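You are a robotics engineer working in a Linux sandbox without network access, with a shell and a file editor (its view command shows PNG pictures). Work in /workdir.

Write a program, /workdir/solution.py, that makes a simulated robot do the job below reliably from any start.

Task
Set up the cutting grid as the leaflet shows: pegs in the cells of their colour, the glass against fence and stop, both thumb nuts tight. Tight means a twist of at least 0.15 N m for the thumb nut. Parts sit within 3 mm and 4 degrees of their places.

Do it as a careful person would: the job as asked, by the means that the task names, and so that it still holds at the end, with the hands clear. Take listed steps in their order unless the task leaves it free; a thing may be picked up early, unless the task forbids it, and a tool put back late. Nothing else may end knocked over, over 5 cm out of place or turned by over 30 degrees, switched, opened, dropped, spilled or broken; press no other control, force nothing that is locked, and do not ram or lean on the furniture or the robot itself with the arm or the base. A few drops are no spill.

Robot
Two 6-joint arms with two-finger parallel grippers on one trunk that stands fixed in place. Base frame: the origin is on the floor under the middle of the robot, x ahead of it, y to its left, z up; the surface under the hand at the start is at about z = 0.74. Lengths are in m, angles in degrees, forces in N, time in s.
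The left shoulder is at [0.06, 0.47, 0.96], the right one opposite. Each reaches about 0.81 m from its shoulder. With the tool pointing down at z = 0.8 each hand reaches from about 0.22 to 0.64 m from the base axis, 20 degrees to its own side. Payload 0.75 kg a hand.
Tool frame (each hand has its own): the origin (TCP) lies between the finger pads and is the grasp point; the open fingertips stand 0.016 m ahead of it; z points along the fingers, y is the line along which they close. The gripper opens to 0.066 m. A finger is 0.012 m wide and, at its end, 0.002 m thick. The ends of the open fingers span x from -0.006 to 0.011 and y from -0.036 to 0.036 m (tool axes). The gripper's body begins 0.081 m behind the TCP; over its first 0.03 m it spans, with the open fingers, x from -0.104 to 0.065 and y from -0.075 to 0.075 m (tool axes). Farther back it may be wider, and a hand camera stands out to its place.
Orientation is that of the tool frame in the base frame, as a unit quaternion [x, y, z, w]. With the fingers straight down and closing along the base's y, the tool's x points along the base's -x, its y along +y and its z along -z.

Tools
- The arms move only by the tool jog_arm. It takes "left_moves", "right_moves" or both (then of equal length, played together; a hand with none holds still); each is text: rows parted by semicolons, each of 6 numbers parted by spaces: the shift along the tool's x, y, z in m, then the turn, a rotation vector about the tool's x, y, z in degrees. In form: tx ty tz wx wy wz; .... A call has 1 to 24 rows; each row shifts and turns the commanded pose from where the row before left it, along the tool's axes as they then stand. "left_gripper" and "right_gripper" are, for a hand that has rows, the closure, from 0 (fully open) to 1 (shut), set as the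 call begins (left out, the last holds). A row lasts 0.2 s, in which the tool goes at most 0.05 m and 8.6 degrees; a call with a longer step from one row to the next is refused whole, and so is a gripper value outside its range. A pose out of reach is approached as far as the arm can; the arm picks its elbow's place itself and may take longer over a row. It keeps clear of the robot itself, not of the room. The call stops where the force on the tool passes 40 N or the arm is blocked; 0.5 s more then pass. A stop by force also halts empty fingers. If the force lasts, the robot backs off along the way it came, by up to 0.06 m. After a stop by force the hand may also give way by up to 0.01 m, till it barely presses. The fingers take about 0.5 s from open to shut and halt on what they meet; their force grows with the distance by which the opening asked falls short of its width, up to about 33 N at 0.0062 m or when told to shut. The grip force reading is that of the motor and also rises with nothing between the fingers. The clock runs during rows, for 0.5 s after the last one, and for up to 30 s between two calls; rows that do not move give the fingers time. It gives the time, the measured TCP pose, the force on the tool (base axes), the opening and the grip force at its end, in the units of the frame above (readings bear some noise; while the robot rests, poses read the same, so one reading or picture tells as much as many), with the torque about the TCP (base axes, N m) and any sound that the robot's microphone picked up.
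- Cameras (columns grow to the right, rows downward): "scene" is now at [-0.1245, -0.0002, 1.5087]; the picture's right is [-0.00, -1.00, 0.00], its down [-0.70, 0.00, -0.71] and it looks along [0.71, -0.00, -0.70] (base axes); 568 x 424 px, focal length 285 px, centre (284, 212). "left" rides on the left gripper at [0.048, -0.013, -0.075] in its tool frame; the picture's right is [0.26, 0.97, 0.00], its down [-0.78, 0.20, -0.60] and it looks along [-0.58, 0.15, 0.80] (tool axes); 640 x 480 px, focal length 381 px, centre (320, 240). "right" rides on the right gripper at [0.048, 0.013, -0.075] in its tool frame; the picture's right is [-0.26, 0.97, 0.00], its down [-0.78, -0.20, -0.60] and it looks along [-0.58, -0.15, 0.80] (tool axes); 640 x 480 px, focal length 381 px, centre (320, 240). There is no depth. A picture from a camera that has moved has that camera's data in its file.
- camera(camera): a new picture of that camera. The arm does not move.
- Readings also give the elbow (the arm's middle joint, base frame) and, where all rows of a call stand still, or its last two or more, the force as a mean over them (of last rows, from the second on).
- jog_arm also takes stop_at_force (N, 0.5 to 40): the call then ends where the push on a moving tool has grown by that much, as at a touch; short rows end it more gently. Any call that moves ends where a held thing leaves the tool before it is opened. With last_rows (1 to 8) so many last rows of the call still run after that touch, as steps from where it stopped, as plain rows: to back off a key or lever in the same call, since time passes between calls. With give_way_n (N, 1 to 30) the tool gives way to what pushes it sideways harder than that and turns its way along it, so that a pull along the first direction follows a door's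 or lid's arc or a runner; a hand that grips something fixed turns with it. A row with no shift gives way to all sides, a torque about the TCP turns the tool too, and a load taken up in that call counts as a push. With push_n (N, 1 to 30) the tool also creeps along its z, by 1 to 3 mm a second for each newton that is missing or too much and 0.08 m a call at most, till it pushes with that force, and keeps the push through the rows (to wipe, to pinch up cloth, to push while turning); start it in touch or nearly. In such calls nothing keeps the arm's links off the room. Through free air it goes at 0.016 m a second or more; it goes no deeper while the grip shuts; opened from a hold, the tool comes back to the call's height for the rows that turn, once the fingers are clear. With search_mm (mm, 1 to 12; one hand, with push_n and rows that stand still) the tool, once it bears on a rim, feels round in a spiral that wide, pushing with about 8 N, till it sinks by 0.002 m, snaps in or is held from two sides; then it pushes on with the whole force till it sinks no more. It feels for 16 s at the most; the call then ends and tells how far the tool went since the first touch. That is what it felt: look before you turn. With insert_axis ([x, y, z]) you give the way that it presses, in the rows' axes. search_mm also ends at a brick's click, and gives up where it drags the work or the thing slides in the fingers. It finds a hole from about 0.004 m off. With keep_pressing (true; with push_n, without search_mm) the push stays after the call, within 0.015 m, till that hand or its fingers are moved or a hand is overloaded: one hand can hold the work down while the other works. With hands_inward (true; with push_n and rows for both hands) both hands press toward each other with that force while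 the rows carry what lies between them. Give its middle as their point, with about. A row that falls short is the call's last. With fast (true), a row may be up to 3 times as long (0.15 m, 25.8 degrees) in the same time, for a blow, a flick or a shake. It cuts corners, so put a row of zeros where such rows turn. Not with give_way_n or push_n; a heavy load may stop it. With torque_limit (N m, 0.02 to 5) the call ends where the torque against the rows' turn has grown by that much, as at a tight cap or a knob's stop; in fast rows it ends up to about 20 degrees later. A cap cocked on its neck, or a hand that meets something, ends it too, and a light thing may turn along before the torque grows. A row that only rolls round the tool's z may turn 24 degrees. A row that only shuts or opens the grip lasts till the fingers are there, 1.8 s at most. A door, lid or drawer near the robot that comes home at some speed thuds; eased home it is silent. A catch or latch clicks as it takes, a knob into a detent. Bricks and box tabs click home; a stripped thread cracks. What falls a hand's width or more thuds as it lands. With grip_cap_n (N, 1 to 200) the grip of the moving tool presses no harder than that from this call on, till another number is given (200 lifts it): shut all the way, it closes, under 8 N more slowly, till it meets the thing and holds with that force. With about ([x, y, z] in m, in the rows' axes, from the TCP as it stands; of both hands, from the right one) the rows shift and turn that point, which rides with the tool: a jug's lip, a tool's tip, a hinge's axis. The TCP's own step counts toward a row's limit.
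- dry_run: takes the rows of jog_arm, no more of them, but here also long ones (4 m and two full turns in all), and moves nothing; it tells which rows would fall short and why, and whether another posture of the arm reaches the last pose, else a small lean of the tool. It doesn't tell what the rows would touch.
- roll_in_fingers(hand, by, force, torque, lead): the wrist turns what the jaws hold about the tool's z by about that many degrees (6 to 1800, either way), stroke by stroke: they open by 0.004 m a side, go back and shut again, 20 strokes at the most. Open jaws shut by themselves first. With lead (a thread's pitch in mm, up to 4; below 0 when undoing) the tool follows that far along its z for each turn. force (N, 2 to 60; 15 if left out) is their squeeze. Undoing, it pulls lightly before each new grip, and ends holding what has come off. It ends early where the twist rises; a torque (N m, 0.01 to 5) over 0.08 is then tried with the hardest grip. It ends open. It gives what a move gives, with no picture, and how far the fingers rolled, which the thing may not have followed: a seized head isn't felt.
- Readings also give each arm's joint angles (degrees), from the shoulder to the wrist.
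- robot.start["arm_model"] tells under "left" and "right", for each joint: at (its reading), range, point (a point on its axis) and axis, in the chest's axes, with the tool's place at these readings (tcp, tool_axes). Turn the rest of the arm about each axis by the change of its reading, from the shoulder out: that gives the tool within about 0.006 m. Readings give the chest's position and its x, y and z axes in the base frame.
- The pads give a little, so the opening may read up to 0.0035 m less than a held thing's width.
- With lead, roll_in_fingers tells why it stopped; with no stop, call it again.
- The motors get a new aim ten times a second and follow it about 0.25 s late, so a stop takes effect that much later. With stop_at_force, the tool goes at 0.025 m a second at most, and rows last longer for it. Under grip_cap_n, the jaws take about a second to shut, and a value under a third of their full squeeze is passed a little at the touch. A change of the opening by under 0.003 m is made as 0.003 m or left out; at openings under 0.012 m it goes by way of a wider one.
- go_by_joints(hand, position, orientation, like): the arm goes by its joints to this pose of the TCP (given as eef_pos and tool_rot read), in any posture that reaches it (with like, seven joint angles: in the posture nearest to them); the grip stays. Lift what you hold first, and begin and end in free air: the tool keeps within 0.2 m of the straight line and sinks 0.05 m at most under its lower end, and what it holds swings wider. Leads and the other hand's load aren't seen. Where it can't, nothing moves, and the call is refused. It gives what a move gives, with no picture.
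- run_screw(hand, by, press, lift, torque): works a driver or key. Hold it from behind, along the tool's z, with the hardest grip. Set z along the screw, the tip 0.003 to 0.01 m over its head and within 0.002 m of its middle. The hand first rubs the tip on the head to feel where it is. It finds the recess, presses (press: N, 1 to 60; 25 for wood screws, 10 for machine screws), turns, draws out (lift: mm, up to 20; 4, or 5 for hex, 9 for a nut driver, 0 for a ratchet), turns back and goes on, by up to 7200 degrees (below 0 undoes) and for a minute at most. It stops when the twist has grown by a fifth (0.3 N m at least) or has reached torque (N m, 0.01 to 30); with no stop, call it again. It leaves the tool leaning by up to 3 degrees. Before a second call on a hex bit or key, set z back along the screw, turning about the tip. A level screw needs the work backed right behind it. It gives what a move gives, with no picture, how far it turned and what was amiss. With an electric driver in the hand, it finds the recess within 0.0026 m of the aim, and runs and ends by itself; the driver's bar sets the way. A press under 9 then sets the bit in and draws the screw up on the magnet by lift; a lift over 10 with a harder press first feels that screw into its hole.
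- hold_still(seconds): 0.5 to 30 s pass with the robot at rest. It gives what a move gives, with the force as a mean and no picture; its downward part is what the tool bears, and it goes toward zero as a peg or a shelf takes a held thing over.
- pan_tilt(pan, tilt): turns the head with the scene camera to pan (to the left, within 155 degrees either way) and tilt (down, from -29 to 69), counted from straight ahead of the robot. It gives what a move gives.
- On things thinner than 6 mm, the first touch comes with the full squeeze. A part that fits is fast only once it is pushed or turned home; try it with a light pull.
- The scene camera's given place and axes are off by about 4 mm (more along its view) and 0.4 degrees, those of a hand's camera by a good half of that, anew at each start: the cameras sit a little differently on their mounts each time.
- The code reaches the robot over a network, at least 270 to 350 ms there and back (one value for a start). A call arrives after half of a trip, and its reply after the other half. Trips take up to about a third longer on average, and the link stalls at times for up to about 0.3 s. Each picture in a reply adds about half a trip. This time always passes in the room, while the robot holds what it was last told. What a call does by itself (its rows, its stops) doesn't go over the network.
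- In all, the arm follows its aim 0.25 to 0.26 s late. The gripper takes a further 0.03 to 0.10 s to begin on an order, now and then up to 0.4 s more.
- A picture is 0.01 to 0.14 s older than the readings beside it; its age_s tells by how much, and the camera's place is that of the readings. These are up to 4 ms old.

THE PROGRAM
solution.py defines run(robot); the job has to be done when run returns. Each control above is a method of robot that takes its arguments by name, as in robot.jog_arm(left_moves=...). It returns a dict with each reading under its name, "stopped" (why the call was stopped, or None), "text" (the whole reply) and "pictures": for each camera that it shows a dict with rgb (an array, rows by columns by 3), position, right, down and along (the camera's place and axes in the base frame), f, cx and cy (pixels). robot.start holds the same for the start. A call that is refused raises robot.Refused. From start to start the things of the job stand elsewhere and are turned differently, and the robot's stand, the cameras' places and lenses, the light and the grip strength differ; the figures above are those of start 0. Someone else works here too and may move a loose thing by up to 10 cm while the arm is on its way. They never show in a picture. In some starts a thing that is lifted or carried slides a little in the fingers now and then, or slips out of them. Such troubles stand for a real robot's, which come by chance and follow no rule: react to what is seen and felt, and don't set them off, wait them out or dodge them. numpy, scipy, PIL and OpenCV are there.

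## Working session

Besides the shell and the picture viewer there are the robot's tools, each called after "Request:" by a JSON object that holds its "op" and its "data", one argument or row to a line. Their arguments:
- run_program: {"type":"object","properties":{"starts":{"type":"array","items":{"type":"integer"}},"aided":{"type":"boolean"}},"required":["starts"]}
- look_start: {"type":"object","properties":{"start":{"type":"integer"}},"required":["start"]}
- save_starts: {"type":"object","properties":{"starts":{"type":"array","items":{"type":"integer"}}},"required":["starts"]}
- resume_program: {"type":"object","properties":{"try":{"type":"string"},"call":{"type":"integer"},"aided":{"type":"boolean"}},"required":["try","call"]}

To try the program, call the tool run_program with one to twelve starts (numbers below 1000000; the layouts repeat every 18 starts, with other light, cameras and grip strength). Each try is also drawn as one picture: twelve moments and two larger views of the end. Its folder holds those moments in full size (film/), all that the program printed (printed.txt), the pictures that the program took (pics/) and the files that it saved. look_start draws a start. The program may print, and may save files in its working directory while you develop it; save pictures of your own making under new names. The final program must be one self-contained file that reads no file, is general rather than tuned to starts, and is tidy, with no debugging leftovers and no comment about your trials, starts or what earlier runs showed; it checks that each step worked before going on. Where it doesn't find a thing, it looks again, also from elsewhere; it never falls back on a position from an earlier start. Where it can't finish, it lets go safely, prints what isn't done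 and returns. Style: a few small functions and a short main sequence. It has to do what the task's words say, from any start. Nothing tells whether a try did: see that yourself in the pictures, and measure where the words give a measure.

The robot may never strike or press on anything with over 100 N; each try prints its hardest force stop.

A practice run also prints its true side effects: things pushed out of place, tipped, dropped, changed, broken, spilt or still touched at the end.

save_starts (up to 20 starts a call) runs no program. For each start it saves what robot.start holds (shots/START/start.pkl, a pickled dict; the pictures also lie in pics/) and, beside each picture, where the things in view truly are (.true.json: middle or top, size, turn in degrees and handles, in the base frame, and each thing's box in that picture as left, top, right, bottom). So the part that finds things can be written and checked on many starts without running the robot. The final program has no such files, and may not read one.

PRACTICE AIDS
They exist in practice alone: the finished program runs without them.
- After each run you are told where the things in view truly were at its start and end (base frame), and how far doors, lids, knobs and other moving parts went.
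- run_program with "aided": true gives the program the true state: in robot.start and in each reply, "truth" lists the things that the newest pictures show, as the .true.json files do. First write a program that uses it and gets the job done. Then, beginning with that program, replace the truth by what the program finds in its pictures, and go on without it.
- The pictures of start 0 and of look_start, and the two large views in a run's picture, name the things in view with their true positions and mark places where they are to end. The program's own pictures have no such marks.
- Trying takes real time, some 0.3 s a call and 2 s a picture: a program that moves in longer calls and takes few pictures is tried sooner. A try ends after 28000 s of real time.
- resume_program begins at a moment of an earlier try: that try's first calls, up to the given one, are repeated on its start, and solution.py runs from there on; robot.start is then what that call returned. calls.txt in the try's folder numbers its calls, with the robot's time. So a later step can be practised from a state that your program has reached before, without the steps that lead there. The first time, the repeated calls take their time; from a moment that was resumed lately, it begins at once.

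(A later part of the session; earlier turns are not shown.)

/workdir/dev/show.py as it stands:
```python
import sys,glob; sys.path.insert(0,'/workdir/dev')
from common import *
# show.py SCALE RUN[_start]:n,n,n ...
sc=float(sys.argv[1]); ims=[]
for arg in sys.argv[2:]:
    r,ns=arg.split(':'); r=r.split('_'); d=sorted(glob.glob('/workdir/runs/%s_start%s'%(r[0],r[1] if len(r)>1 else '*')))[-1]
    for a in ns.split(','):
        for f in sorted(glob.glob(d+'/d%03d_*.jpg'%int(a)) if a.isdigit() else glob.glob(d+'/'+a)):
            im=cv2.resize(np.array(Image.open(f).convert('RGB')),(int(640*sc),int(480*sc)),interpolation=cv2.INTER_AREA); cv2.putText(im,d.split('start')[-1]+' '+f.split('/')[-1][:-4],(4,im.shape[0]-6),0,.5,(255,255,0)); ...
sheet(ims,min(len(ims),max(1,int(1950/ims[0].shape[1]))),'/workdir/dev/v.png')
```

Request:
{"op": "run_program", "data": {
  "starts": [39,41,42,43,44,45,46,47,49,51,52,53],
  "aided": true
}}

```text
start 39: the program ran to its end; ended at 855 s after 415 calls; force stops 0; side effects: cg bar is still touched; picture: runs/052_start39/film.png
truly, at the start (base frame, m): waffle cutting grid middle [0.503, 0.109, 0.748], turned -85.0 degrees; squaring fence middle [0.295, 0.282, 0.752], turned 94.0 degrees; glass stop middle [0.503, 0.301, 0.753], turned 39.0 degrees; bar foot middle [0.422, 0.365, 0.757], turned -132.0 degrees; bar foot middle [0.568, -0.261, 0.757], turned 58.0 degrees; long teal glass strip middle [0.608, 0.395, 0.759], turned -100.0 degrees; guide bar middle [0.476, -0.165, 0.747], turned 110.0 degrees; thumb nut middle [0.27, -0.042, 0.748], turned 24.0 degrees; thumb nut middle [0.461, -0.27, 0.748], turned -24.0 degrees
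truly, at the end (base frame, m): waffle cutting grid middle [0.345, 0.014, 0.748], turned -83.0 degrees; squaring fence middle [0.291, 0.089, 0.758], turned 97.0 degrees; glass stop middle [0.331, 0.13, 0.759], turned 97.0 degrees; bar foot middle [0.426, 0.023, 0.763], turned 97.0 degrees; bar foot middle [0.265, 0.005, 0.763], turned 97.0 degrees; long teal glass strip middle [0.332, 0.036, 0.757], turned 96.0 degrees; guide bar middle [0.284, -0.557, 0.981], turned 91.0 degrees; thumb nut middle [0.431, -0.413, 0.748], turned 54.0 degrees; thumb nut middle [0.461, -0.27, 0.748], turned -24.0 degrees
Trouble: the stop is not where it was seen
Trouble: the bar has slipped in the fingers
Trouble: there is no room to put the bar down
Trouble: there is no room to put the bar down
Trouble: there is no room to put the bar down
Trouble: there is no room to put the bar down
Trouble: there is no room to put the bar down
Trouble: there is no room to put the bar down
Trouble: there is no room to put the bar down
Trouble: there is no room to put the bar down
Trouble: there is no room to put the bar down
Trouble: there is no room to put the bar down
Trouble: there is no room to put the bar down
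Trouble: there is no room to put the bar down
Trouble: there is no room to put the bar down
Trouble: there is no room to put the bar down
Trouble: there is no room to put the bar down
Not done: bar, nut 1, nut 2

start 41: the program ran to its end; ended at 603 s after 285 calls; force stops 0; side effects: cg foot1 is still touched; picture: runs/052_start41/film.png
truly, at the start (base frame, m): waffle cutting grid middle [0.51, 0.001, 0.748], turned -100.0 degrees; squaring fence middle [0.309, 0.263, 0.752], turned -86.0 degrees; glass stop middle [0.407, 0.232, 0.753], turned 88.0 degrees; bar foot middle [0.502, 0.343, 0.757], turned 77.0 degrees; bar foot middle [0.686, -0.284, 0.757], turned -151.0 degrees; long teal glass strip middle [0.59, 0.296, 0.759], turned -90.0 degrees; guide bar middle [0.344, -0.316, 0.747], turned 163.0 degrees; thumb nut middle [0.498, -0.229, 0.748], turned 76.0 degrees; thumb nut middle [0.47, -0.327, 0.748], turned 48.0 degrees; strip rest middle [0.59, 0.296, 0.749], turned -90.0 degrees; cutting grid leaflet middle [0.764, 0.113, 0.873], turned -90.0 degrees
truly, at the end (base frame, m): waffle cutting grid middle [0.384, -0.094, 0.748], turned -99.0 degrees; squaring fence middle [0.352, -0.007, 0.758], turned -99.0 degrees; glass stop middle [0.402, 0.022, 0.759], turned 81.0 degrees; bar foot middle [0.502, 0.343, 0.757], turned 77.0 degrees; bar foot middle [0.263, -0.563, 0.983], turned 179.0 degrees; long teal glass strip middle [0.59, 0.296, 0.759], turned -90.0 degrees; guide bar middle [0.454, -0.495, 0.747], turned 86.0 degrees; thumb nut middle [0.415, -0.415, 0.748], turned 143.0 degrees; thumb nut middle [0.47, -0.327, 0.748], turned 48.0 degrees
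Trouble: there is no room to put the foot down
Trouble: there is no room to put the foot down
Trouble: there is no room to put the foot down
Trouble: there is no room to put the foot down
Trouble: there is no room to put the foot down
Trouble: there is no room to put the foot down
Trouble: there is no room to put the foot down
Trouble: there is no room to put the foot down
Trouble: there is no room to put the foot down
Trouble: there is no room to put the foot down
Trouble: there is no room to put the foot down
Trouble: there is no room to put the foot down
Trouble: there is no room to put the foot down
Trouble: there is no room to put the foot down
Trouble: there is no room to put the foot down
Trouble: there is no room to put the foot down
Not done: foot 1, foot 2, glass, bar, nut 1, nut 2

start 42: the program ran to its end; ended at 1435 s after 683 calls; force stops 0; side effects: none; picture: runs/052_start42/film.png
truly, at the start (base frame, m): waffle cutting grid middle [0.429, 0.07, 0.748], turned -91.0 degrees; squaring fence middle [0.304, 0.327, 0.752], turned -56.0 degrees; glass stop middle [0.555, 0.319, 0.753], turned -24.0 degrees; bar foot middle [0.498, 0.302, 0.757], turned -11.0 degrees; bar foot middle [0.502, -0.187, 0.757], turned -74.0 degrees; long teal glass strip middle [0.467, 0.431, 0.759], turned -92.0 degrees; guide bar middle [0.482, -0.317, 0.747], turned -87.0 degrees; thumb nut middle [0.601, -0.031, 0.748], turned -56.0 degrees; thumb nut middle [0.332, -0.217, 0.748], turned 0.0 degrees; strip rest middle [0.467, 0.431, 0.749], turned -92.0 degrees
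truly, at the end (base frame, m): waffle cutting grid middle [0.343, -0.063, 0.748], turned -91.0 degrees; squaring fence middle [0.3, 0.02, 0.758], turned -91.0 degrees; glass stop middle [0.345, 0.055, 0.759], turned -91.0 degrees; bar foot middle [0.424, -0.064, 0.763], turned -92.0 degrees; bar foot middle [0.262, -0.061, 0.763], turned -91.0 degrees; long teal glass strip middle [0.332, -0.039, 0.757], turned -91.0 degrees; guide bar middle [0.344, -0.062, 0.767], turned -91.0 degrees; thumb nut middle [0.424, -0.064, 0.782], turned 21.0 degrees; strip rest middle [0.466, 0.431, 0.749], turned -92.0 degrees
Trouble: the foot is not where it was seen
Trouble: the glass has slipped in the fingers
Trouble: the fingers did not get the nut
Trouble: the nut is out of reach
Trouble: the nut is out of reach
Trouble: the nut is out of reach
Trouble: the nut is out of reach
Trouble: the nut is out of reach
Trouble: the nut is out of reach
Trouble: the nut is out of reach
Not done: nut 2

start 43: the program ran to its end; ended at 1774 s after 857 calls; force stops 0; side effects: none; picture: runs/052_start43/film.png
truly, at the start (base frame, m): waffle cutting grid middle [0.469, 0.076, 0.748], turned 84.0 degrees; squaring fence middle [0.404, 0.421, 0.752], turned -67.0 degrees; glass stop middle [0.413, 0.321, 0.753], turned -118.0 degrees; bar foot middle [0.344, 0.373, 0.757], turned -71.0 degrees; bar foot middle [0.361, -0.225, 0.757], turned 55.0 degrees; long teal glass strip middle [0.564, 0.383, 0.759], turned -90.0 degrees; guide bar middle [0.621, -0.275, 0.747], turned 118.0 degrees; thumb nut middle [0.442, -0.114, 0.748], turned -108.0 degrees; thumb nut middle [0.618, -0.172, 0.748], turned -63.0 degrees
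truly, at the end (base frame, m): waffle cutting grid middle [0.353, -0.051, 0.748], turned 83.0 degrees; squaring fence middle [0.389, -0.137, 0.758], turned -97.0 degrees; glass stop middle [0.34, -0.167, 0.759], turned -97.0 degrees; bar foot middle [0.434, -0.061, 0.763], turned -98.0 degrees; bar foot middle [0.273, -0.041, 0.763], turned 83.0 degrees; long teal glass strip middle [0.362, -0.075, 0.757], turned -97.0 degrees; guide bar middle [0.354, -0.05, 0.767], turned 83.0 degrees; thumb nut middle [0.434, -0.061, 0.782], turned -122.0 degrees; strip rest middle [0.565, 0.383, 0.749], turned -90.0 degrees
Trouble: the foot is not where it was seen
Trouble: the foot has slipped in the fingers
Trouble: the foot has slipped in the fingers
Trouble: the glass has slipped in the fingers
Trouble: the glass has slipped in the fingers
Trouble: the bar has slipped in the fingers
Trouble: the fingers did not get the nut
Trouble: the nut is out of reach
Trouble: the nut is not where it was seen
Trouble: the nut is out of reach
Trouble: the nut is not where it was seen
Trouble: the nut is out of reach
Trouble: the nut is not where it was seen
Trouble: the nut is not where it was seen
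Not done: nut 1

start 44: the program ran to its end; ended at 777 s after 378 calls; force stops 0; side effects: cg bar is still touched; picture: runs/052_start44/film.png
truly, at the start (base frame, m): waffle cutting grid middle [0.423, 0.103, 0.748], turned -95.0 degrees; squaring fence middle [0.347, 0.403, 0.752], turned 151.0 degrees; glass stop middle [0.42, 0.333, 0.753], turned -149.0 degrees; bar foot middle [0.473, 0.37, 0.757], turned 115.0 degrees; bar foot middle [0.5, -0.231, 0.757], turned 23.0 degrees; long teal glass strip middle [0.554, 0.361, 0.759], turned -98.0 degrees; guide bar middle [0.638, -0.234, 0.747], turned -140.0 degrees; thumb nut middle [0.588, -0.092, 0.748], turned 94.0 degrees; thumb nut middle [0.336, -0.094, 0.748], turned 112.0 degrees; strip rest middle [0.554, 0.361, 0.749], turned -98.0 degrees
truly, at the end (base frame, m): waffle cutting grid middle [0.357, 0.005, 0.748], turned -95.0 degrees; squaring fence middle [0.319, 0.09, 0.758], turned 85.0 degrees; glass stop middle [0.367, 0.122, 0.759], turned -95.0 degrees; bar foot middle [0.438, -0.001, 0.763], turned 85.0 degrees; bar foot middle [0.276, 0.012, 0.763], turned 86.0 degrees; long teal glass strip middle [0.348, 0.029, 0.757], turned -95.0 degrees; guide bar middle [0.287, -0.555, 0.963], turned -90.0 degrees; thumb nut middle [0.588, -0.092, 0.748], turned 94.0 degrees; thumb nut middle [0.423, -0.419, 0.748], turned 143.0 degrees; strip rest middle [0.554, 0.361, 0.749], turned -98.0 degrees
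Trouble: there is no room to put the bar down
Trouble: there is no room to put the bar down
Trouble: there is no room to put the bar down
Trouble: there is no room to put the bar down
Trouble: there is no room to put the bar down
Trouble: there is no room to put the bar down
Trouble: there is no room to put the bar down
Trouble: there is no room to put the bar down
Trouble: there is no room to put the bar down
Trouble: there is no room to put the bar down
Trouble: there is no room to put the bar down
Trouble: there is no room to put the bar down
Trouble: there is no room to put the bar down
Trouble: there is no room to put the bar down
Trouble: there is no room to put the bar down
Trouble: there is no room to put the bar down
Not done: bar, nut 1, nut 2

start 45: the program ran to its end; ended at 1083 s after 533 calls; force stops 0; side effects: none; picture: runs/052_start45/film.png
truly, at the start (base frame, m): waffle cutting grid middle [0.502, 0.084, 0.748], turned -85.0 degrees; squaring fence middle [0.463, 0.355, 0.752], turned -169.0 degrees; glass stop middle [0.452, 0.298, 0.753], turned -28.0 degrees; bar foot middle [0.368, 0.44, 0.757], turned 17.0 degrees; bar foot middle [0.329, 0.098, 0.757], turned 104.0 degrees; long teal glass strip middle [0.662, 0.349, 0.759], turned -118.0 degrees; guide bar middle [0.311, -0.145, 0.747], turned 2.0 degrees; thumb nut middle [0.393, -0.123, 0.748], turned -59.0 degrees; thumb nut middle [0.414, -0.187, 0.748], turned -71.0 degrees
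truly, at the end (base frame, m): waffle cutting grid middle [0.465, 0.205, 0.748], turned -84.0 degrees; squaring fence middle [0.412, 0.281, 0.758], turned 96.0 degrees; glass stop middle [0.452, 0.321, 0.759], turned -84.0 degrees; bar foot middle [0.546, 0.214, 0.763], turned -84.0 degrees; bar foot middle [0.385, 0.197, 0.763], turned 96.0 degrees; long teal glass strip middle [0.265, 0.51, 0.741], turned 158.0 degrees; guide bar middle [0.311, -0.145, 0.747], turned 2.0 degrees; thumb nut middle [0.393, -0.123, 0.748], turned -59.0 degrees; thumb nut middle [0.414, -0.187, 0.748], turned -71.0 degrees
Trouble: the fence has slipped in the fingers
Trouble: the fence has slipped in the fingers
Trouble: the foot has slipped in the fingers
Trouble: the foot has slipped in the fingers
Trouble: the left arm was stopped on its way
Trouble: the glass has slipped in the fingers
Trouble: the left arm was stopped on its way
Trouble: the fingers did not get the glass
Trouble: the fingers did not get the glass
Trouble: the fingers did not get the glass
Trouble: the fingers did not get the glass
Trouble: the fingers did not get the glass
Not done: glass, bar, nut 1, nut 2

start 46: the program ran to its end; ended at 1496 s after 711 calls; force stops 0; side effects: none; picture: runs/052_start46/film.png
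truly, at the start (base frame, m): waffle cutting grid middle [0.466, -0.043, 0.748], turned -91.0 degrees; squaring fence middle [0.367, 0.228, 0.752], turned 101.0 degrees; glass stop middle [0.446, 0.193, 0.753], turned -172.0 degrees; bar foot middle [0.29, 0.034, 0.757], turned 174.0 degrees; bar foot middle [0.404, -0.251, 0.757], turned 29.0 degrees; long teal glass strip middle [0.612, 0.25, 0.759], turned -78.0 degrees; guide bar middle [0.487, -0.313, 0.747], turned 3.0 degrees; thumb nut middle [0.342, -0.307, 0.748], turned 78.0 degrees; thumb nut middle [0.664, -0.371, 0.748], turned 59.0 degrees; strip rest middle [0.612, 0.25, 0.749], turned -78.0 degrees; cutting grid leaflet middle [0.743, -0.09, 0.873], turned -80.0 degrees
truly, at the end (base frame, m): waffle cutting grid middle [0.344, -0.068, 0.748], turned -92.0 degrees; squaring fence middle [0.302, 0.014, 0.758], turned 88.0 degrees; glass stop middle [0.348, 0.049, 0.759], turned -92.0 degrees; bar foot middle [0.264, -0.066, 0.763], turned 87.0 degrees; bar foot middle [0.425, -0.071, 0.763], turned 87.0 degrees; long teal glass strip middle [0.334, -0.045, 0.757], turned -92.0 degrees; guide bar middle [0.345, -0.068, 0.767], turned -92.0 degrees; thumb nut middle [0.425, -0.071, 0.782], turned -165.0 degrees; thumb nut middle [0.264, -0.066, 0.782], turned -53.0 degrees
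The cutting grid is set up.

start 47: the program ran to its end; ended at 1612 s after 770 calls; force stops 0; side effects: none; picture: runs/052_start47/film.png
truly, at the start (base frame, m): waffle cutting grid middle [0.491, 0.093, 0.748], turned -88.0 degrees; squaring fence middle [0.417, 0.379, 0.752], turned -128.0 degrees; glass stop middle [0.499, 0.333, 0.753], turned -14.0 degrees; bar foot middle [0.272, 0.245, 0.757], turned 65.0 degrees; bar foot middle [0.442, -0.136, 0.757], turned -156.0 degrees; long teal glass strip middle [0.57, 0.364, 0.759], turned -83.0 degrees; guide bar middle [0.667, -0.239, 0.747], turned 83.0 degrees; thumb nut middle [0.526, -0.139, 0.748], turned -26.0 degrees; thumb nut middle [0.58, -0.127, 0.748], turned 11.0 degrees
truly, at the end (base frame, m): waffle cutting grid middle [0.336, -0.061, 0.748], turned -89.0 degrees; squaring fence middle [0.29, 0.019, 0.758], turned 91.0 degrees; glass stop middle [0.334, 0.056, 0.759], turned 91.0 degrees; bar foot middle [0.417, -0.06, 0.763], turned 90.0 degrees; bar foot middle [0.255, -0.062, 0.763], turned -90.0 degrees; long teal glass strip middle [0.325, -0.038, 0.757], turned -89.0 degrees; guide bar middle [0.336, -0.061, 0.767], turned 91.0 degrees; thumb nut middle [0.417, -0.06, 0.782], turned 15.0 degrees; thumb nut middle [0.255, -0.062, 0.782], turned 68.0 degrees; strip rest middle [0.57, 0.364, 0.749], turned -83.0 degrees
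Trouble: the foot is not where it was seen
Trouble: the nut has slipped in the fingers
The cutting grid is set up.

start 49: the program ran to its end; ended at 1411 s after 685 calls; force stops 0; side effects: none; picture: runs/052_start49/film.png
truly, at the start (base frame, m): waffle cutting grid middle [0.434, 0.103, 0.748], turned -3.0 degrees; squaring fence middle [0.318, 0.433, 0.752], turned 54.0 degrees; glass stop middle [0.569, 0.28, 0.753], turned -168.0 degrees; bar foot middle [0.36, 0.315, 0.757], turned 155.0 degrees; bar foot middle [0.436, -0.093, 0.757], turned 20.0 degrees; long teal glass strip middle [0.589, 0.409, 0.759], turned -84.0 degrees; guide bar middle [0.509, -0.231, 0.747], turned 111.0 degrees; thumb nut middle [0.6, -0.051, 0.748], turned -123.0 degrees; thumb nut middle [0.572, -0.126, 0.748], turned 84.0 degrees; strip rest middle [0.589, 0.409, 0.749], turned -84.0 degrees; cutting grid leaflet middle [0.753, 0.056, 0.873], turned -95.0 degrees
truly, at the end (base frame, m): waffle cutting grid middle [0.359, -0.091, 0.748], turned -3.0 degrees; squaring fence middle [0.276, -0.133, 0.758], turned -3.0 degrees; glass stop middle [0.242, -0.086, 0.759], turned 177.0 degrees; bar foot middle [0.355, -0.172, 0.763], turned 177.0 degrees; bar foot middle [0.362, -0.011, 0.763], turned -4.0 degrees; long teal glass strip middle [0.335, -0.101, 0.757], turned -3.0 degrees; guide bar middle [0.358, -0.091, 0.767], turned 177.0 degrees; thumb nut middle [0.623, -0.024, 0.748], turned -158.0 degrees; thumb nut middle [0.362, -0.011, 0.782], turned 122.0 degrees; strip rest middle [0.589, 0.409, 0.749], turned -84.0 degrees
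Trouble: the fingers did not get the nut
Trouble: the nut is not in sight
Trouble: the nut is not in sight
Trouble: the nut is not in sight
Trouble: the nut is not in sight
Trouble: the nut is not in sight
Trouble: the nut is not in sight
Trouble: the nut is not in sight
Not done: nut 2

start 51: the program ran to its end; ended at 851 s after 327 calls; force stops 0; side effects: none; picture: runs/052_start51/film.png
truly, at the start (base frame, m): waffle cutting grid middle [0.386, 0.072, 0.748], turned -6.0 degrees; squaring fence middle [0.329, 0.442, 0.752], turned 78.0 degrees; glass stop middle [0.416, 0.303, 0.753], turned -140.0 degrees; bar foot middle [0.276, 0.267, 0.757], turned -138.0 degrees; bar foot middle [0.469, -0.221, 0.757], turned -92.0 degrees; long teal glass strip middle [0.585, 0.313, 0.759], turned -127.0 degrees; guide bar middle [0.479, -0.094, 0.747], turned -86.0 degrees; thumb nut middle [0.296, -0.148, 0.748], turned -102.0 degrees; thumb nut middle [0.547, -0.196, 0.748], turned 144.0 degrees; strip rest middle [0.585, 0.313, 0.749], turned -127.0 degrees; cutting grid leaflet middle [0.718, -0.017, 0.873], turned -97.0 degrees
truly, at the end (base frame, m): waffle cutting grid middle [0.386, 0.072, 0.748], turned -6.0 degrees; squaring fence middle [0.329, 0.442, 0.752], turned 78.0 degrees; glass stop middle [0.416, 0.303, 0.753], turned -140.0 degrees; bar foot middle [0.276, 0.267, 0.757], turned -138.0 degrees; bar foot middle [0.469, -0.221, 0.757], turned -92.0 degrees; long teal glass strip middle [0.585, 0.313, 0.759], turned -127.0 degrees; guide bar middle [0.479, -0.094, 0.747], turned -86.0 degrees; thumb nut middle [0.296, -0.148, 0.748], turned -102.0 degrees; thumb nut middle [0.547, -0.196, 0.748], turned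 144.0 degrees
Trouble: the pictures of the grid do not agree
Trouble: the pictures of the grid do not agree
Trouble: the pictures of the grid do not agree
Trouble: the pictures of the grid do not agree
Trouble: the pictures of the grid do not agree
Trouble: the pictures of the grid do not agree
Trouble: the pictures of the grid do not agree
Trouble: the pictures of the grid do not agree
Not done: stop, fence, foot 1, foot 2, glass, bar, nut 1, nut 2

start 52: the program ran to its end; ended at 1365 s after 630 calls; force stops 0; side effects: none; picture: runs/052_start52/film.png
truly, at the start (base frame, m): waffle cutting grid middle [0.39, 0.006, 0.748], turned -99.0 degrees; squaring fence middle [0.326, 0.314, 0.752], turned 28.0 degrees; glass stop middle [0.304, 0.23, 0.753], turned 34.0 degrees; bar foot middle [0.677, 0.299, 0.757], turned 78.0 degrees; bar foot middle [0.54, -0.19, 0.757], turned 4.0 degrees; long teal glass strip middle [0.477, 0.322, 0.759], turned -78.0 degrees; guide bar middle [0.599, -0.333, 0.747], turned 56.0 degrees; thumb nut middle [0.471, -0.24, 0.748], turned -9.0 degrees; thumb nut middle [0.426, -0.349, 0.748], turned -147.0 degrees
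truly, at the end (base frame, m): waffle cutting grid middle [0.337, -0.042, 0.748], turned -99.0 degrees; squaring fence middle [0.306, 0.046, 0.758], turned -99.0 degrees; glass stop middle [0.356, 0.074, 0.759], turned 81.0 degrees; bar foot middle [0.257, -0.029, 0.763], turned 80.0 degrees; bar foot middle [0.417, -0.054, 0.763], turned -100.0 degrees; long teal glass strip middle [0.33, -0.017, 0.757], turned -99.0 degrees; guide bar middle [0.338, -0.042, 0.767], turned 81.0 degrees; thumb nut middle [0.257, -0.029, 0.782], turned 121.0 degrees; thumb nut middle [0.417, -0.054, 0.782], turned -118.0 degrees; strip rest middle [0.477, 0.322, 0.749], turned -78.0 degrees
Trouble: the fence is not where it was seen
The cutting grid is set up.

start 53: the program ran to its end; ended at 1690 s after 798 calls; force stops 0; side effects: none; picture: runs/052_start53/film.png
truly, at the start (base frame, m): waffle cutting grid middle [0.469, 0.105, 0.748], turned -92.0 degrees; squaring fence middle [0.339, 0.326, 0.752], turned -109.0 degrees; glass stop middle [0.315, 0.233, 0.753], turned -126.0 degrees; bar foot middle [0.288, 0.046, 0.757], turned 153.0 degrees; bar foot middle [0.271, -0.151, 0.757], turned -125.0 degrees; long teal glass strip middle [0.559, 0.384, 0.759], turned -72.0 degrees; guide bar middle [0.389, -0.157, 0.747], turned -168.0 degrees; thumb nut middle [0.515, -0.112, 0.748], turned 20.0 degrees; thumb nut middle [0.531, -0.234, 0.748], turned 112.0 degrees; strip rest middle [0.559, 0.384, 0.749], turned -72.0 degrees
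truly, at the end (base frame, m): waffle cutting grid middle [0.334, -0.045, 0.748], turned -92.0 degrees; squaring fence middle [0.291, 0.037, 0.758], turned -92.0 degrees; glass stop middle [0.338, 0.072, 0.759], turned -92.0 degrees; bar foot middle [0.415, -0.048, 0.763], turned 87.0 degrees; bar foot middle [0.253, -0.042, 0.763], turned -93.0 degrees; long teal glass strip middle [0.323, -0.022, 0.757], turned -92.0 degrees; guide bar middle [0.334, -0.045, 0.767], turned 88.0 degrees; thumb nut middle [0.253, -0.042, 0.782], turned 59.0 degrees; thumb nut middle [0.415, -0.048, 0.782], turned 157.0 degrees; strip rest middle [0.559, 0.384, 0.749], turned -72.0 degrees
Trouble: the stop has slipped in the fingers
Trouble: the bar has slipped in the fingers
The cutting grid is set up.
```

```bash
cd /workdir; for s in 42 43 49; do echo "== $s"; grep -B17 -A4 -m1 'did not get the nut' runs/052_start$s/log.txt | cut -c1-150 | grep -v -E 'grid fit|TRUTH'; done
```

```text
== 42
  survey [-0.56 -0.32  0.89]
  scene nut [(array([ 0.6 , -0.04]), 1.73), (array([ 0.24, -0.14]), 1.53)]
      [d109]
===== job nut 2 right [ 0.6  -0.04] [ 0.26 -0.06]
      [d110]
  locate nut 0.55 0.75 [ 1.19 -3.14 -0.   -0.   -0.   -0.28]
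      [d111]
  grasp 7.1 along -0.009 pitch 40 [ 40.68  72.09  45.2  -17.35  24.2   24.35] None 0.044
  locate nut 0.59 0.69 [  0.35  -0.61   0.    -0.     0.   -11.37]
      [d112]
   press 0.1 [-5.8 -5.   3.9]
  at grasp [-1.19  0.61  0.64 -0.14  0.02  0.03] [-5.8 -5.   3.9]
  cross grip False 0.0129
  cross grip False 0.0244
  cross grip False 0.0
  cross grip False 0.0
TROUBLE the fingers did not get the nut
  survey [-0.27 -0.66  0.86]
  scene nut [(array([ 0.63, -0.01]), 1.77), (array([ 0.24, -0.14]), 1.52)]
      [d113]
== 43
  scene nut [(array([ 0.62, -0.18]), 1.71)]
      [d141]
===== job nut 1 right [ 0.62 -0.18] [ 0.28 -0.05]
      [d142]
  locate nut 0.67 0.85 [ -2.86  -4.24   0.     0.    -0.   -20.94]
      [d143]
  grasp 5.1 along -0.003 pitch 20 [ 25.13  67.49  47.32   6.58  45.93 -17.71] None 0.077
  locate nut 0.56 0.47 [ 0.46  0.63  0.   -0.   -0.   11.21]
      [d144]
   press 0.6 [-1.2 -1.   3.4]
   press 0.3 [1.3 0.8 3.1]
  at grasp [ 0.98 -0.17  0.79 -0.08  0.02 -0.16] [1.3 0.8 3.1]
  cross grip False 0.0285
  cross grip True 0.0
  cross grip False 0.0
  cross grip False 0.0
TROUBLE the fingers did not get the nut
  survey [ 4.27 -2.87  1.53]
  scene nut [(array([ 0.73, -0.07]), 1.72)]
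      [d145]
== 49
      [d112]
  locate nut 0.58 0.92 [  0.95   1.61   0.     0.    -0.   -17.06]
      [d113]
  grasp 7.1 along -0.005 pitch 40 [ 36.19  70.14  49.32  12.07  21.16 -16.46] None 0.044
  locate nut 0.69 0.68 [ 0.88  0.46  0.    0.   -0.   -7.66]
      [d114]
   press 0.7 [-12.8  -9.6   4.9]
   press 0.9 [-11.   -9.3   4.8]
   press 1.4 [-7.5 -5.5  4.9]
   press 0.4 [-4.7 -3.8  4.5]
   press -0.9 [-7.5 -6.7  5.2]
  at grasp [ 0.57  1.61 -0.45  0.17 -0.37 -0.07] [-7.5 -6.7  5.2]
  cross grip False 0.0115
  cross grip False 0.0
  cross grip False 0.0
  cross grip False 0.0
TROUBLE the fingers did not get the nut
  survey [-0.01 -0.91  0.82]
  scene nut []
      [d115]
```

```bash
cd /workdir; W=150 dev/lg 052 51 | head -24; echo; W=150 dev/lg 052 45 | sed -n '/SAVED ..glass/,$p' | grep -v -E 'grid fit|TRUTH|  scene|survey' | head -60
```

```text
TRUTH grid(386 72 -6)
   grid fit 1025 1052 misfit 0.0 [-2.6  9.5  1.3  0.4  0.2 -1.2]
  cal left 0.0 [-0.13  0.48 -0.22 -0.08 -0.72 -0.13] [0.39 0.07] -7.15
   grid fit 963 984 misfit 0.0 [-0.5 -0.  -0.7  0.   0.5  0.1]
  cal left 0.4 [-0.21  0.3  -0.37 -0.14 -0.61 -1.04] [0.39 0.07] -6.31
   grid fit 855 877 misfit 0.0 [-1.3 -0.5 -0.6  0.1  0.1 -0. ]
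  cal left 0.7 [-0.08  0.26 -0.19 -0.23 -0.84 -0.96] [0.39 0.07] -6.25
   grid fit 907 943 misfit 0.0 [-1.3  0.3 -0.7  0.1 -0.1  0. ]
  cal left 1.3 [-0.06  0.56 -0.69 -0.28 -0.66 -1.11] [0.39 0.07] -6.08
   grid fit 789 812 misfit 0.0 [-0.2 -0.1  0.2 -0.1  0.   0. ]
  cal left 1.3 [-0.04  0.58 -0.71 -0.28 -0.63 -1.09] [0.39 0.07] -6.07
   grid fit 961 1002 misfit 0.0 [-0.5 -0.   0.4 -0.   0.  -0. ]
  cal left 1.1 [-0.02  0.52 -0.67 -0.29 -0.62 -1.1 ] [0.39 0.07] -6.04
   grid fit 953 966 misfit 0.0 [-0.4 -0.   0.3 -0.1  0.1  0. ]
  cal left 1.1 [-0.01  0.53 -0.67 -0.28 -0.6  -1.09] [0.39 0.07] -6.04
   grid fit 872 883 misfit 0.0 [-0.3  0.8  0.   0.   0.1  0. ]
  cal left 1.1 [-0.01  0.5  -0.6  -0.26 -0.64 -1.11] [0.39 0.07] -6.02
   grid fit 888 906 misfit 8.0 [ 0.2  0.6 -0.2 -0.  -0.   0. ]
   grid fit 1009 1013 misfit 8.0 [ -9.6 -10.    0.4  -0.2   2.4  -1.9]
   grid fit 977 982 misfit 8.0 [-7.1 -7.9  3.3 -0.1  2.2 -1.9]
   grid fit 923 923 misfit 0.0 [-5.4 -5.2  6.7  0.2  2.6 -1.9]
  cal right 1.1 [ 0.89  0.69 -0.38 -2.12 -1.77 -0.64] [0.39 0.07] -6.06
   grid fit 903 903 misfit 0.0 [-0.2 -0.9  0.4  0.1  0.1 -0. ]
  cal right 1.1 [ 0.84  0.6  -0.41 -2.17 -1.55 -0.68] [0.39 0.07] -6.05

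SAVED ['glass'] t 769.6
===== job glass left [0.66 0.34] [0.45 0.23]
  locate glass 1.0 0.96 [ 4.58  6.42 -0.    0.    0.    2.18]
  grasp 10.3 along -0.018 pitch 30 [-22.54  78.49  25.51  30.98  75.28 -92.58] [ -41.94   64.78   53.84   19.52   84.98 -144.08] 0.041
  locate glass 1.0 1.0 [ 0.17  0.73 -0.    0.   -0.    0.24]
  at grasp [-0.76 -0.1   0.    0.53  0.08  0.06] [-16.4   7.5   4.1]
  gripped glass 0.049 [ 0.    0.61  0.   -0.26 -0.    0.12] row 0.7063853916223752
  in hand glass 0.049 -0.95
TROUBLE the left arm was stopped on its way
===== job glass left [0.51 0.26] [0.45 0.23]
  locate glass 0.55 0.43 [ 7.65 -5.54  0.   -0.    0.    0.54]
  grasp 0.6 along -0.01 pitch 0 [-26.09  56.33  65.61  -0.    58.06  69.38] [-33.05  49.26  79.71  -0.03  50.99  50.65] 0.112
  locate glass 0.9 0.45 [-9.01 -1.68  0.   -0.    0.    0.04]
   press 1.3 [ 0.1 -0.7  3.3]
   press 0.8 [ 6.2 -3.   7.7]
  at grasp [-0.79 -1.06  1.26  0.12 -0.03  0.13] [ 6.2 -3.   7.7]
  gripped glass 0.049 [ 0.   -1.36  0.    0.03 -0.    0.1 ] row -9.309267570123325
  in hand glass 0.049 -0.33
  in hand glass 0.049 -0.33
  miss [-0.84 -1.9  32.97 -0.18  0.09  0.1 ] [ 0.  -0.4  2.9]
  in hand glass 0.049 nan
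TROUBLE the glass has slipped in the fingers
TROUBLE the left arm was stopped on its way
===== job glass left [0.28 0.48] [0.45 0.23]
  locate glass 0.96 0.96 [-27.28  19.41   0.     0.    -0.     2.14]
  grasp 1.3 along -0.025 pitch 0 [  6.48  18.94 138.2    0.    22.85  28.34] [-34.42  50.82  76.58   0.    52.58  49.29] 0.114
  locate glass 0.61 0.61 [-2.93  5.57  0.    0.   -0.   -0.2 ]
   press 1.7 [ 0.8 -0.7  5.4]
   press -0.1 [-0.5 -0.5  6.3]
  at grasp [-1.34 -0.21  0.36  0.3   0.22  0.07] [-0.5 -0.5  6.3]
TROUBLE the fingers did not get the glass
===== job glass left [0.28 0.48] [0.45 0.23]
  locate glass 0.66 0.66 [-27.32  19.22   0.     0.    -0.     2.15]
  grasp 1.3 along -0.025 pitch 0 [  6.37  18.95 138.2    0.    22.85  28.22] [-34.44  50.82  76.63   0.    52.55  49.28] 0.114
  locate glass 0.61 0.61 [-3.05  5.64  0.    0.   -0.   -0.17]
   press 1.2 [ 2.6 -0.7  4.7]
   press -0.0 [0.5 0.6 7. ]
  at grasp [-0.34  0.5   0.47 -0.22  0.07 -0.21] [0.5 0.6 7. ]
TROUBLE the fingers did not get the glass
===== job glass left [0.29 0.48] [0.45 0.23]
  locate glass 0.82 0.77 [-37.24  23.33   0.     0.    -0.     2.15]
  grasp 1.3 along -0.025 pitch 0 [  6.37  18.94 138.21   0.    22.85  28.22] [-34.43  50.84  76.61  -0.02  52.55  49.29] 0.114
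  locate glass 0.61 0.61 [-2.66  5.53  0.    0.   -0.   -0.2 ]
   press 0.6 [-1.4 -0.3  6.8]
   press -0.3 [-0.5  0.8  5.1]
  at grasp [-0.39  0.53  0.17 -0.2   0.18 -0.29] [-0.5  0.8  5.1]
TROUBLE the fingers did not get the glass
===== job glass left [0.28 0.48] [0.45 0.23]
  locate glass 0.97 0.97 [-27.26  19.45   0.     0.    -0.     2.15]
  grasp 1.3 along -0.025 pitch 0 [  6.47  18.95 138.2    0.    22.85  28.32] [-34.43  50.79  76.7    0.    52.51  49.28] 0.114
  locate glass 0.61 0.61 [-2.74  5.47  0.    0.   -0.   -0.19]
   press 1.2 [-2.6 -1.6  5.8]
   press 0.2 [-1.6  0.1  5.8]
  at grasp [ 1.52  0.16  0.67 -0.53 -0.23  0.03] [-1.6  0.1  5.8]
TROUBLE the fingers did not get the glass
===== job glass left [0.28 0.48] [0.45 0.23]
  locate glass 0.98 0.98 [-32.69  21.46  -0.     0.    -0.     2.17]
  grasp 1.3 along -0.025 pitch 0 [  6.41  19.   138.1    0.    22.9   28.24] [-34.44  50.79  76.64   0.01  52.54  49.26] 0.114
  locate glass 0.61 0.61 [-3.26  5.4   0.    0.   -0.   -0.21]
   press -0.1 [-3.3  0.7  3.9]
```

```bash
cd /workdir; grep -n -B4 -A3 -E 'stopped|out of reach' runs/052_start45/jog.txt | cut -c1-420 | sed -e "s/None \[\]//; s/  */ /g" | head -40; grep -A3 'job glass' runs/052_start45/log.txt | grep '\[d' | head -3; cd dev; ls ../runs/052_start45/*.jpg | grep -E 'glass' | head -12 | xargs -n1 basename | tr '\n' ' '; python show.py 0.6 052_51:1,2 052_42:109,112 052_49:115 052_43:145 052_39:d*survey.jpg | true; ls ../runs/052_start{39,41,44}/*survey.jpg | awk -F/ '{print $3,$4}' | sort | awk '{a[$1]=$2} END{for(k in a) print k,a[k]}'
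```

```text
62-left 5 aim [-17.19 40.8 96.12 1.37 41.84 -28.21] lag [ 0.04 -0.16 -0.32 0.29 -0.19 -0.43] [445.4 352.9 771.1] [-6.6 1.3 3.7] 0.04 0.0359 {} 
63-left 4 aim [-17.19 40.96 96.12 1.38 41.69 -28.22] lag [ 0.07 -0.32 -0.19 0.2 -0.3 -0.21] [445.4 352.9 769.3] [-4.8 1.2 3.9] 0.01 0.0359 {} 
64-left 6 aim [-17.19 40.96 96.12 1.38 41.69 -28.22] lag [ 0.09 -0.35 -0.2 -0.17 0.01 0.19] [446.5 353.3 769.1] [-1.3 1.3 3.8] 0.03 0.0168 {'left_gripper': 1.0} 
65-left 7 aim [-17.19 35.38 95.32 1.38 46.16 -28.22] lag [ 0.13 -2.5 -0.37 -0.22 0.12 0.08] [446.5 353.2 795.6] [-0.4 1.3 -7.2] 0.03 0.0168 {} 
66:left 6 aim [-17.19 30.22 93.38 1.38 53.01 -28.22] lag [ 0.09 -2.28 -0.72 0.16 0.44 -0.34] [447.7 352.2 840.2] [-3.2 0.5 -1.4] -0.01 0.0 {} stopped in row 6 (left hand): the held thing left the tool; the commanded pose is now the measured one ['stopped in row 6 (left hand): the held thing left the tool; the commanded pose is now the measured one']
67-left 18 aim [-38. 45.6 70.46 1.02 62.46 47.38] lag [-0.24 0.32 -0.16 -0.5 0.08 0.11] [449.9 173. 845.4] [-9.4 7.1 1. ] -0.07 0.0 {} 
68-left 4 aim [-38.13 47.68 72.06 0.6 59.45 47.38] lag [-0.26 0.7 0.27 -0.71 -0.18 0.19] [448.1 172.3 825.4] [ 1.6 -1.3 4.2] 0.0 0.0 {} 
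69-left 4 aim [-38.13 48.15 72.35 0.39 59.45 47.38] lag [-0.2 0.7 0.36 -0.73 -0.21 0.31] [445.5 173. 820.4] [ 1.3 -0.1 3.5] -0.03 0.0 {} 
--
270-left 5 aim [-23.03 78.17 24.81 32.84 74.64 -92.61] lag [-0.1 -0.65 -0.31 0.39 -0.26 0. ] [651.5 332.7 775.7] [-16.4 7.5 4.1] -0.02 0.0658 {} 
271-left 6 aim [-23.03 78.17 24.81 32.84 74.64 -92.61] lag [-0.06 -0.72 -0.19 0.3 -0.26 0.05] [651.8 332.5 775.7] [-5.2 2.8 3.8] 0.12 0.049 {'left_gripper': 1.0} 
272-left 7 aim [-23.03 74.23 24.17 32.18 77.48 -90.95] lag [-0. -3.46 -0.41 0.18 -0.04 0.12] [648. 332.8 789.8] [ 1.8 0.8 -6.4] -0.14 0.049 {} 
273-left 6 aim [-23.03 72.37 21.09 31.43 82.93 -87.74] lag [ 0. -3.43 -0.21 0.2 -0.17 0.03] [646. 332.8 825.8] [-0.1 0.1 -5.9] -0.13 0.049 {} 
274:left 18 aim [ -42.47 56.86 51.34 20.81 90.7 -142.03] lag [ -4.61 -3.81 1.92 -2.07 3.95 -11.27] [495.5 228.5 830.8] [-5. 4.3 -0.3] -0.04 0.0 {} stopped in row 13 (left hand): the held thing left the tool; the commanded pose is now the measured one ['stopped in row 13 (left hand): the held thing left the tool; the commanded pose is now the measured one']
275-left 4 aim [ -37.86 60.67 49.42 22.87 86.75 -130.76] lag [ 0.01 0.08 -0.11 -0.1 0.15 0.06] [495.8 228.7 831. ] [-3.9 2.4 -0.9] -0.03 0.066 {'left_gripper': 0.0} 
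276-left 39 aim [ 22.94 -14.16 113.16 0.98 77.44 23.41] lag [ 33.75 -21.81 7.85 -7.21 5.53 68.87] [356.9 439.2 949.6] [10.5 -2.5 0.6] 0.02 0.066 {} 
277-left 39 aim [ 22.94 -14.16 113.16 0.98 77.44 23.41] lag [-1.33 -0.74 -0.2 1.28 0.78 -1.5 ] [ 274. 563. 1007.2] [ 7.4 1.9 -1.4] 0.01 0.066 {} 
--
293-left 4 aim [-33.72 44.64 79.09 0.97 53.43 50.46] lag [-0.23 -0.57 -0.03 -0.04 -0.03 -0.19] [452.8 212.8 807.4] [ 0. -0.4 2.9] 0.03 0.049 {} 
294-left 5 aim [-33.32 46.71 79.09 0.97 51.28 50.46] lag [-0.16 -0.55 -0.18 0.04 -0.23 -0.55] [454.3 214.8 790.1] [-3.8 2.5 4.5] -0.05 0.049 {} 
295-left 5 aim [-33.57 47.74 79.34 0.97 49.84 50.46] lag [-0.35 -0.24 -0.03 -0.02 -0.27 -0.03] [455.8 213.5 783.9] [1.2 0.8 4.9] -0.02 0.049 {} 
296-left 6 aim [-33.57 41.05 76.68 0.97 58.12 50.46] lag [-0.13 -2.78 -0.49 -0.07 0.17 -0.29] [453.2 213.2 827.3] [ 0.8 0. -7.5] -0.07 0.049 {} 
297:left 17 aim [ 22.94 -13.43 113.98 0.97 77.68 23.11] lag [15.1 -5.39 -2.15 -0.29 6.2 1.76] [298.3 505. 970.9] [-2.9 -0.3 -1.3] -0.03 0.0 {} stopped in row 13 (left hand): the held thing left the tool; the commanded pose is now the measured one ['stopped in row 13 (left hand): the held thing left the tool; the commanded pose is now the measured one']
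298-left 4 aim [ 7.85 -8.04 116.13 1.25 71.48 21.35] lag [ 0. -0.01 0.03 0. -0.02 0. ] [298.4 505. 971. ] [-2.2 -0.4 -1.3] 0.01 0.0658 {'left_gripper': 0.0} 
299-left 7 aim [ 22.94 -13.43 113.33 1. 77.68 23.41] lag [ 0.58 -0.71 -0.86 -0.04 0.58 0.46] [270.9 558.3 999.9] [ 0.9 -1. -5.6] -0.02 0.0658 {} 
300-left 18 aim [-37.63 25.07 95.24 1.08 57.41 -3.81] lag [-0.25 0.03 -0.82 0.04 -0.11 -0.22] [369.6 235.9 883.3] [-7.2 5.8 0.6] -0.01 0.0658 {} 
      [d077]
      [d082]
      [d089]
d078_loc_glass.jpg d079_loc_glass.jpg d080_grip_glass.jpg d083_loc_glass.jpg d084_loc_glass.jpg d085_grip_glass.jpg d086_watch_glass.jpg d087_slid_glass.jpg d090_loc_glass.jpg d091_loc_glass.jpg d094_loc_glass.jpg d095_loc_glass.jpg 052_start39 d091_survey.jpg
052_start41 d055_survey.jpg
052_start44 d086_survey.jpg
```

```bash
cd /workdir; grep -c 'held thing left' runs/05[2]*/jog.txt runs/046*/jog.txt | tr '\n' ' '; cd dev; python show.py 0.76 052_51:1,2 052_42:109 052_49:115 052_39:91 052_41:55 052_44:86 052_45:83,85,87,91 052_42:112
```

```text
runs/052_start39/jog.txt:0 runs/052_start41/jog.txt:0 runs/052_start42/jog.txt:0 runs/052_start43/jog.txt:0 runs/052_start44/jog.txt:0 runs/052_start45/jog.txt:3 runs/052_start46/jog.txt:0 runs/052_start47/jog.txt:0 runs/052_start49/jog.txt:0 runs/052_start51/jog.txt:0 runs/052_start52/jog.txt:0 runs/052_start53/jog.txt:0 runs/046_start36/jog.txt:0 runs/046_start37/jog.txt:0 runs/046_start38/jog.txt:0 
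```

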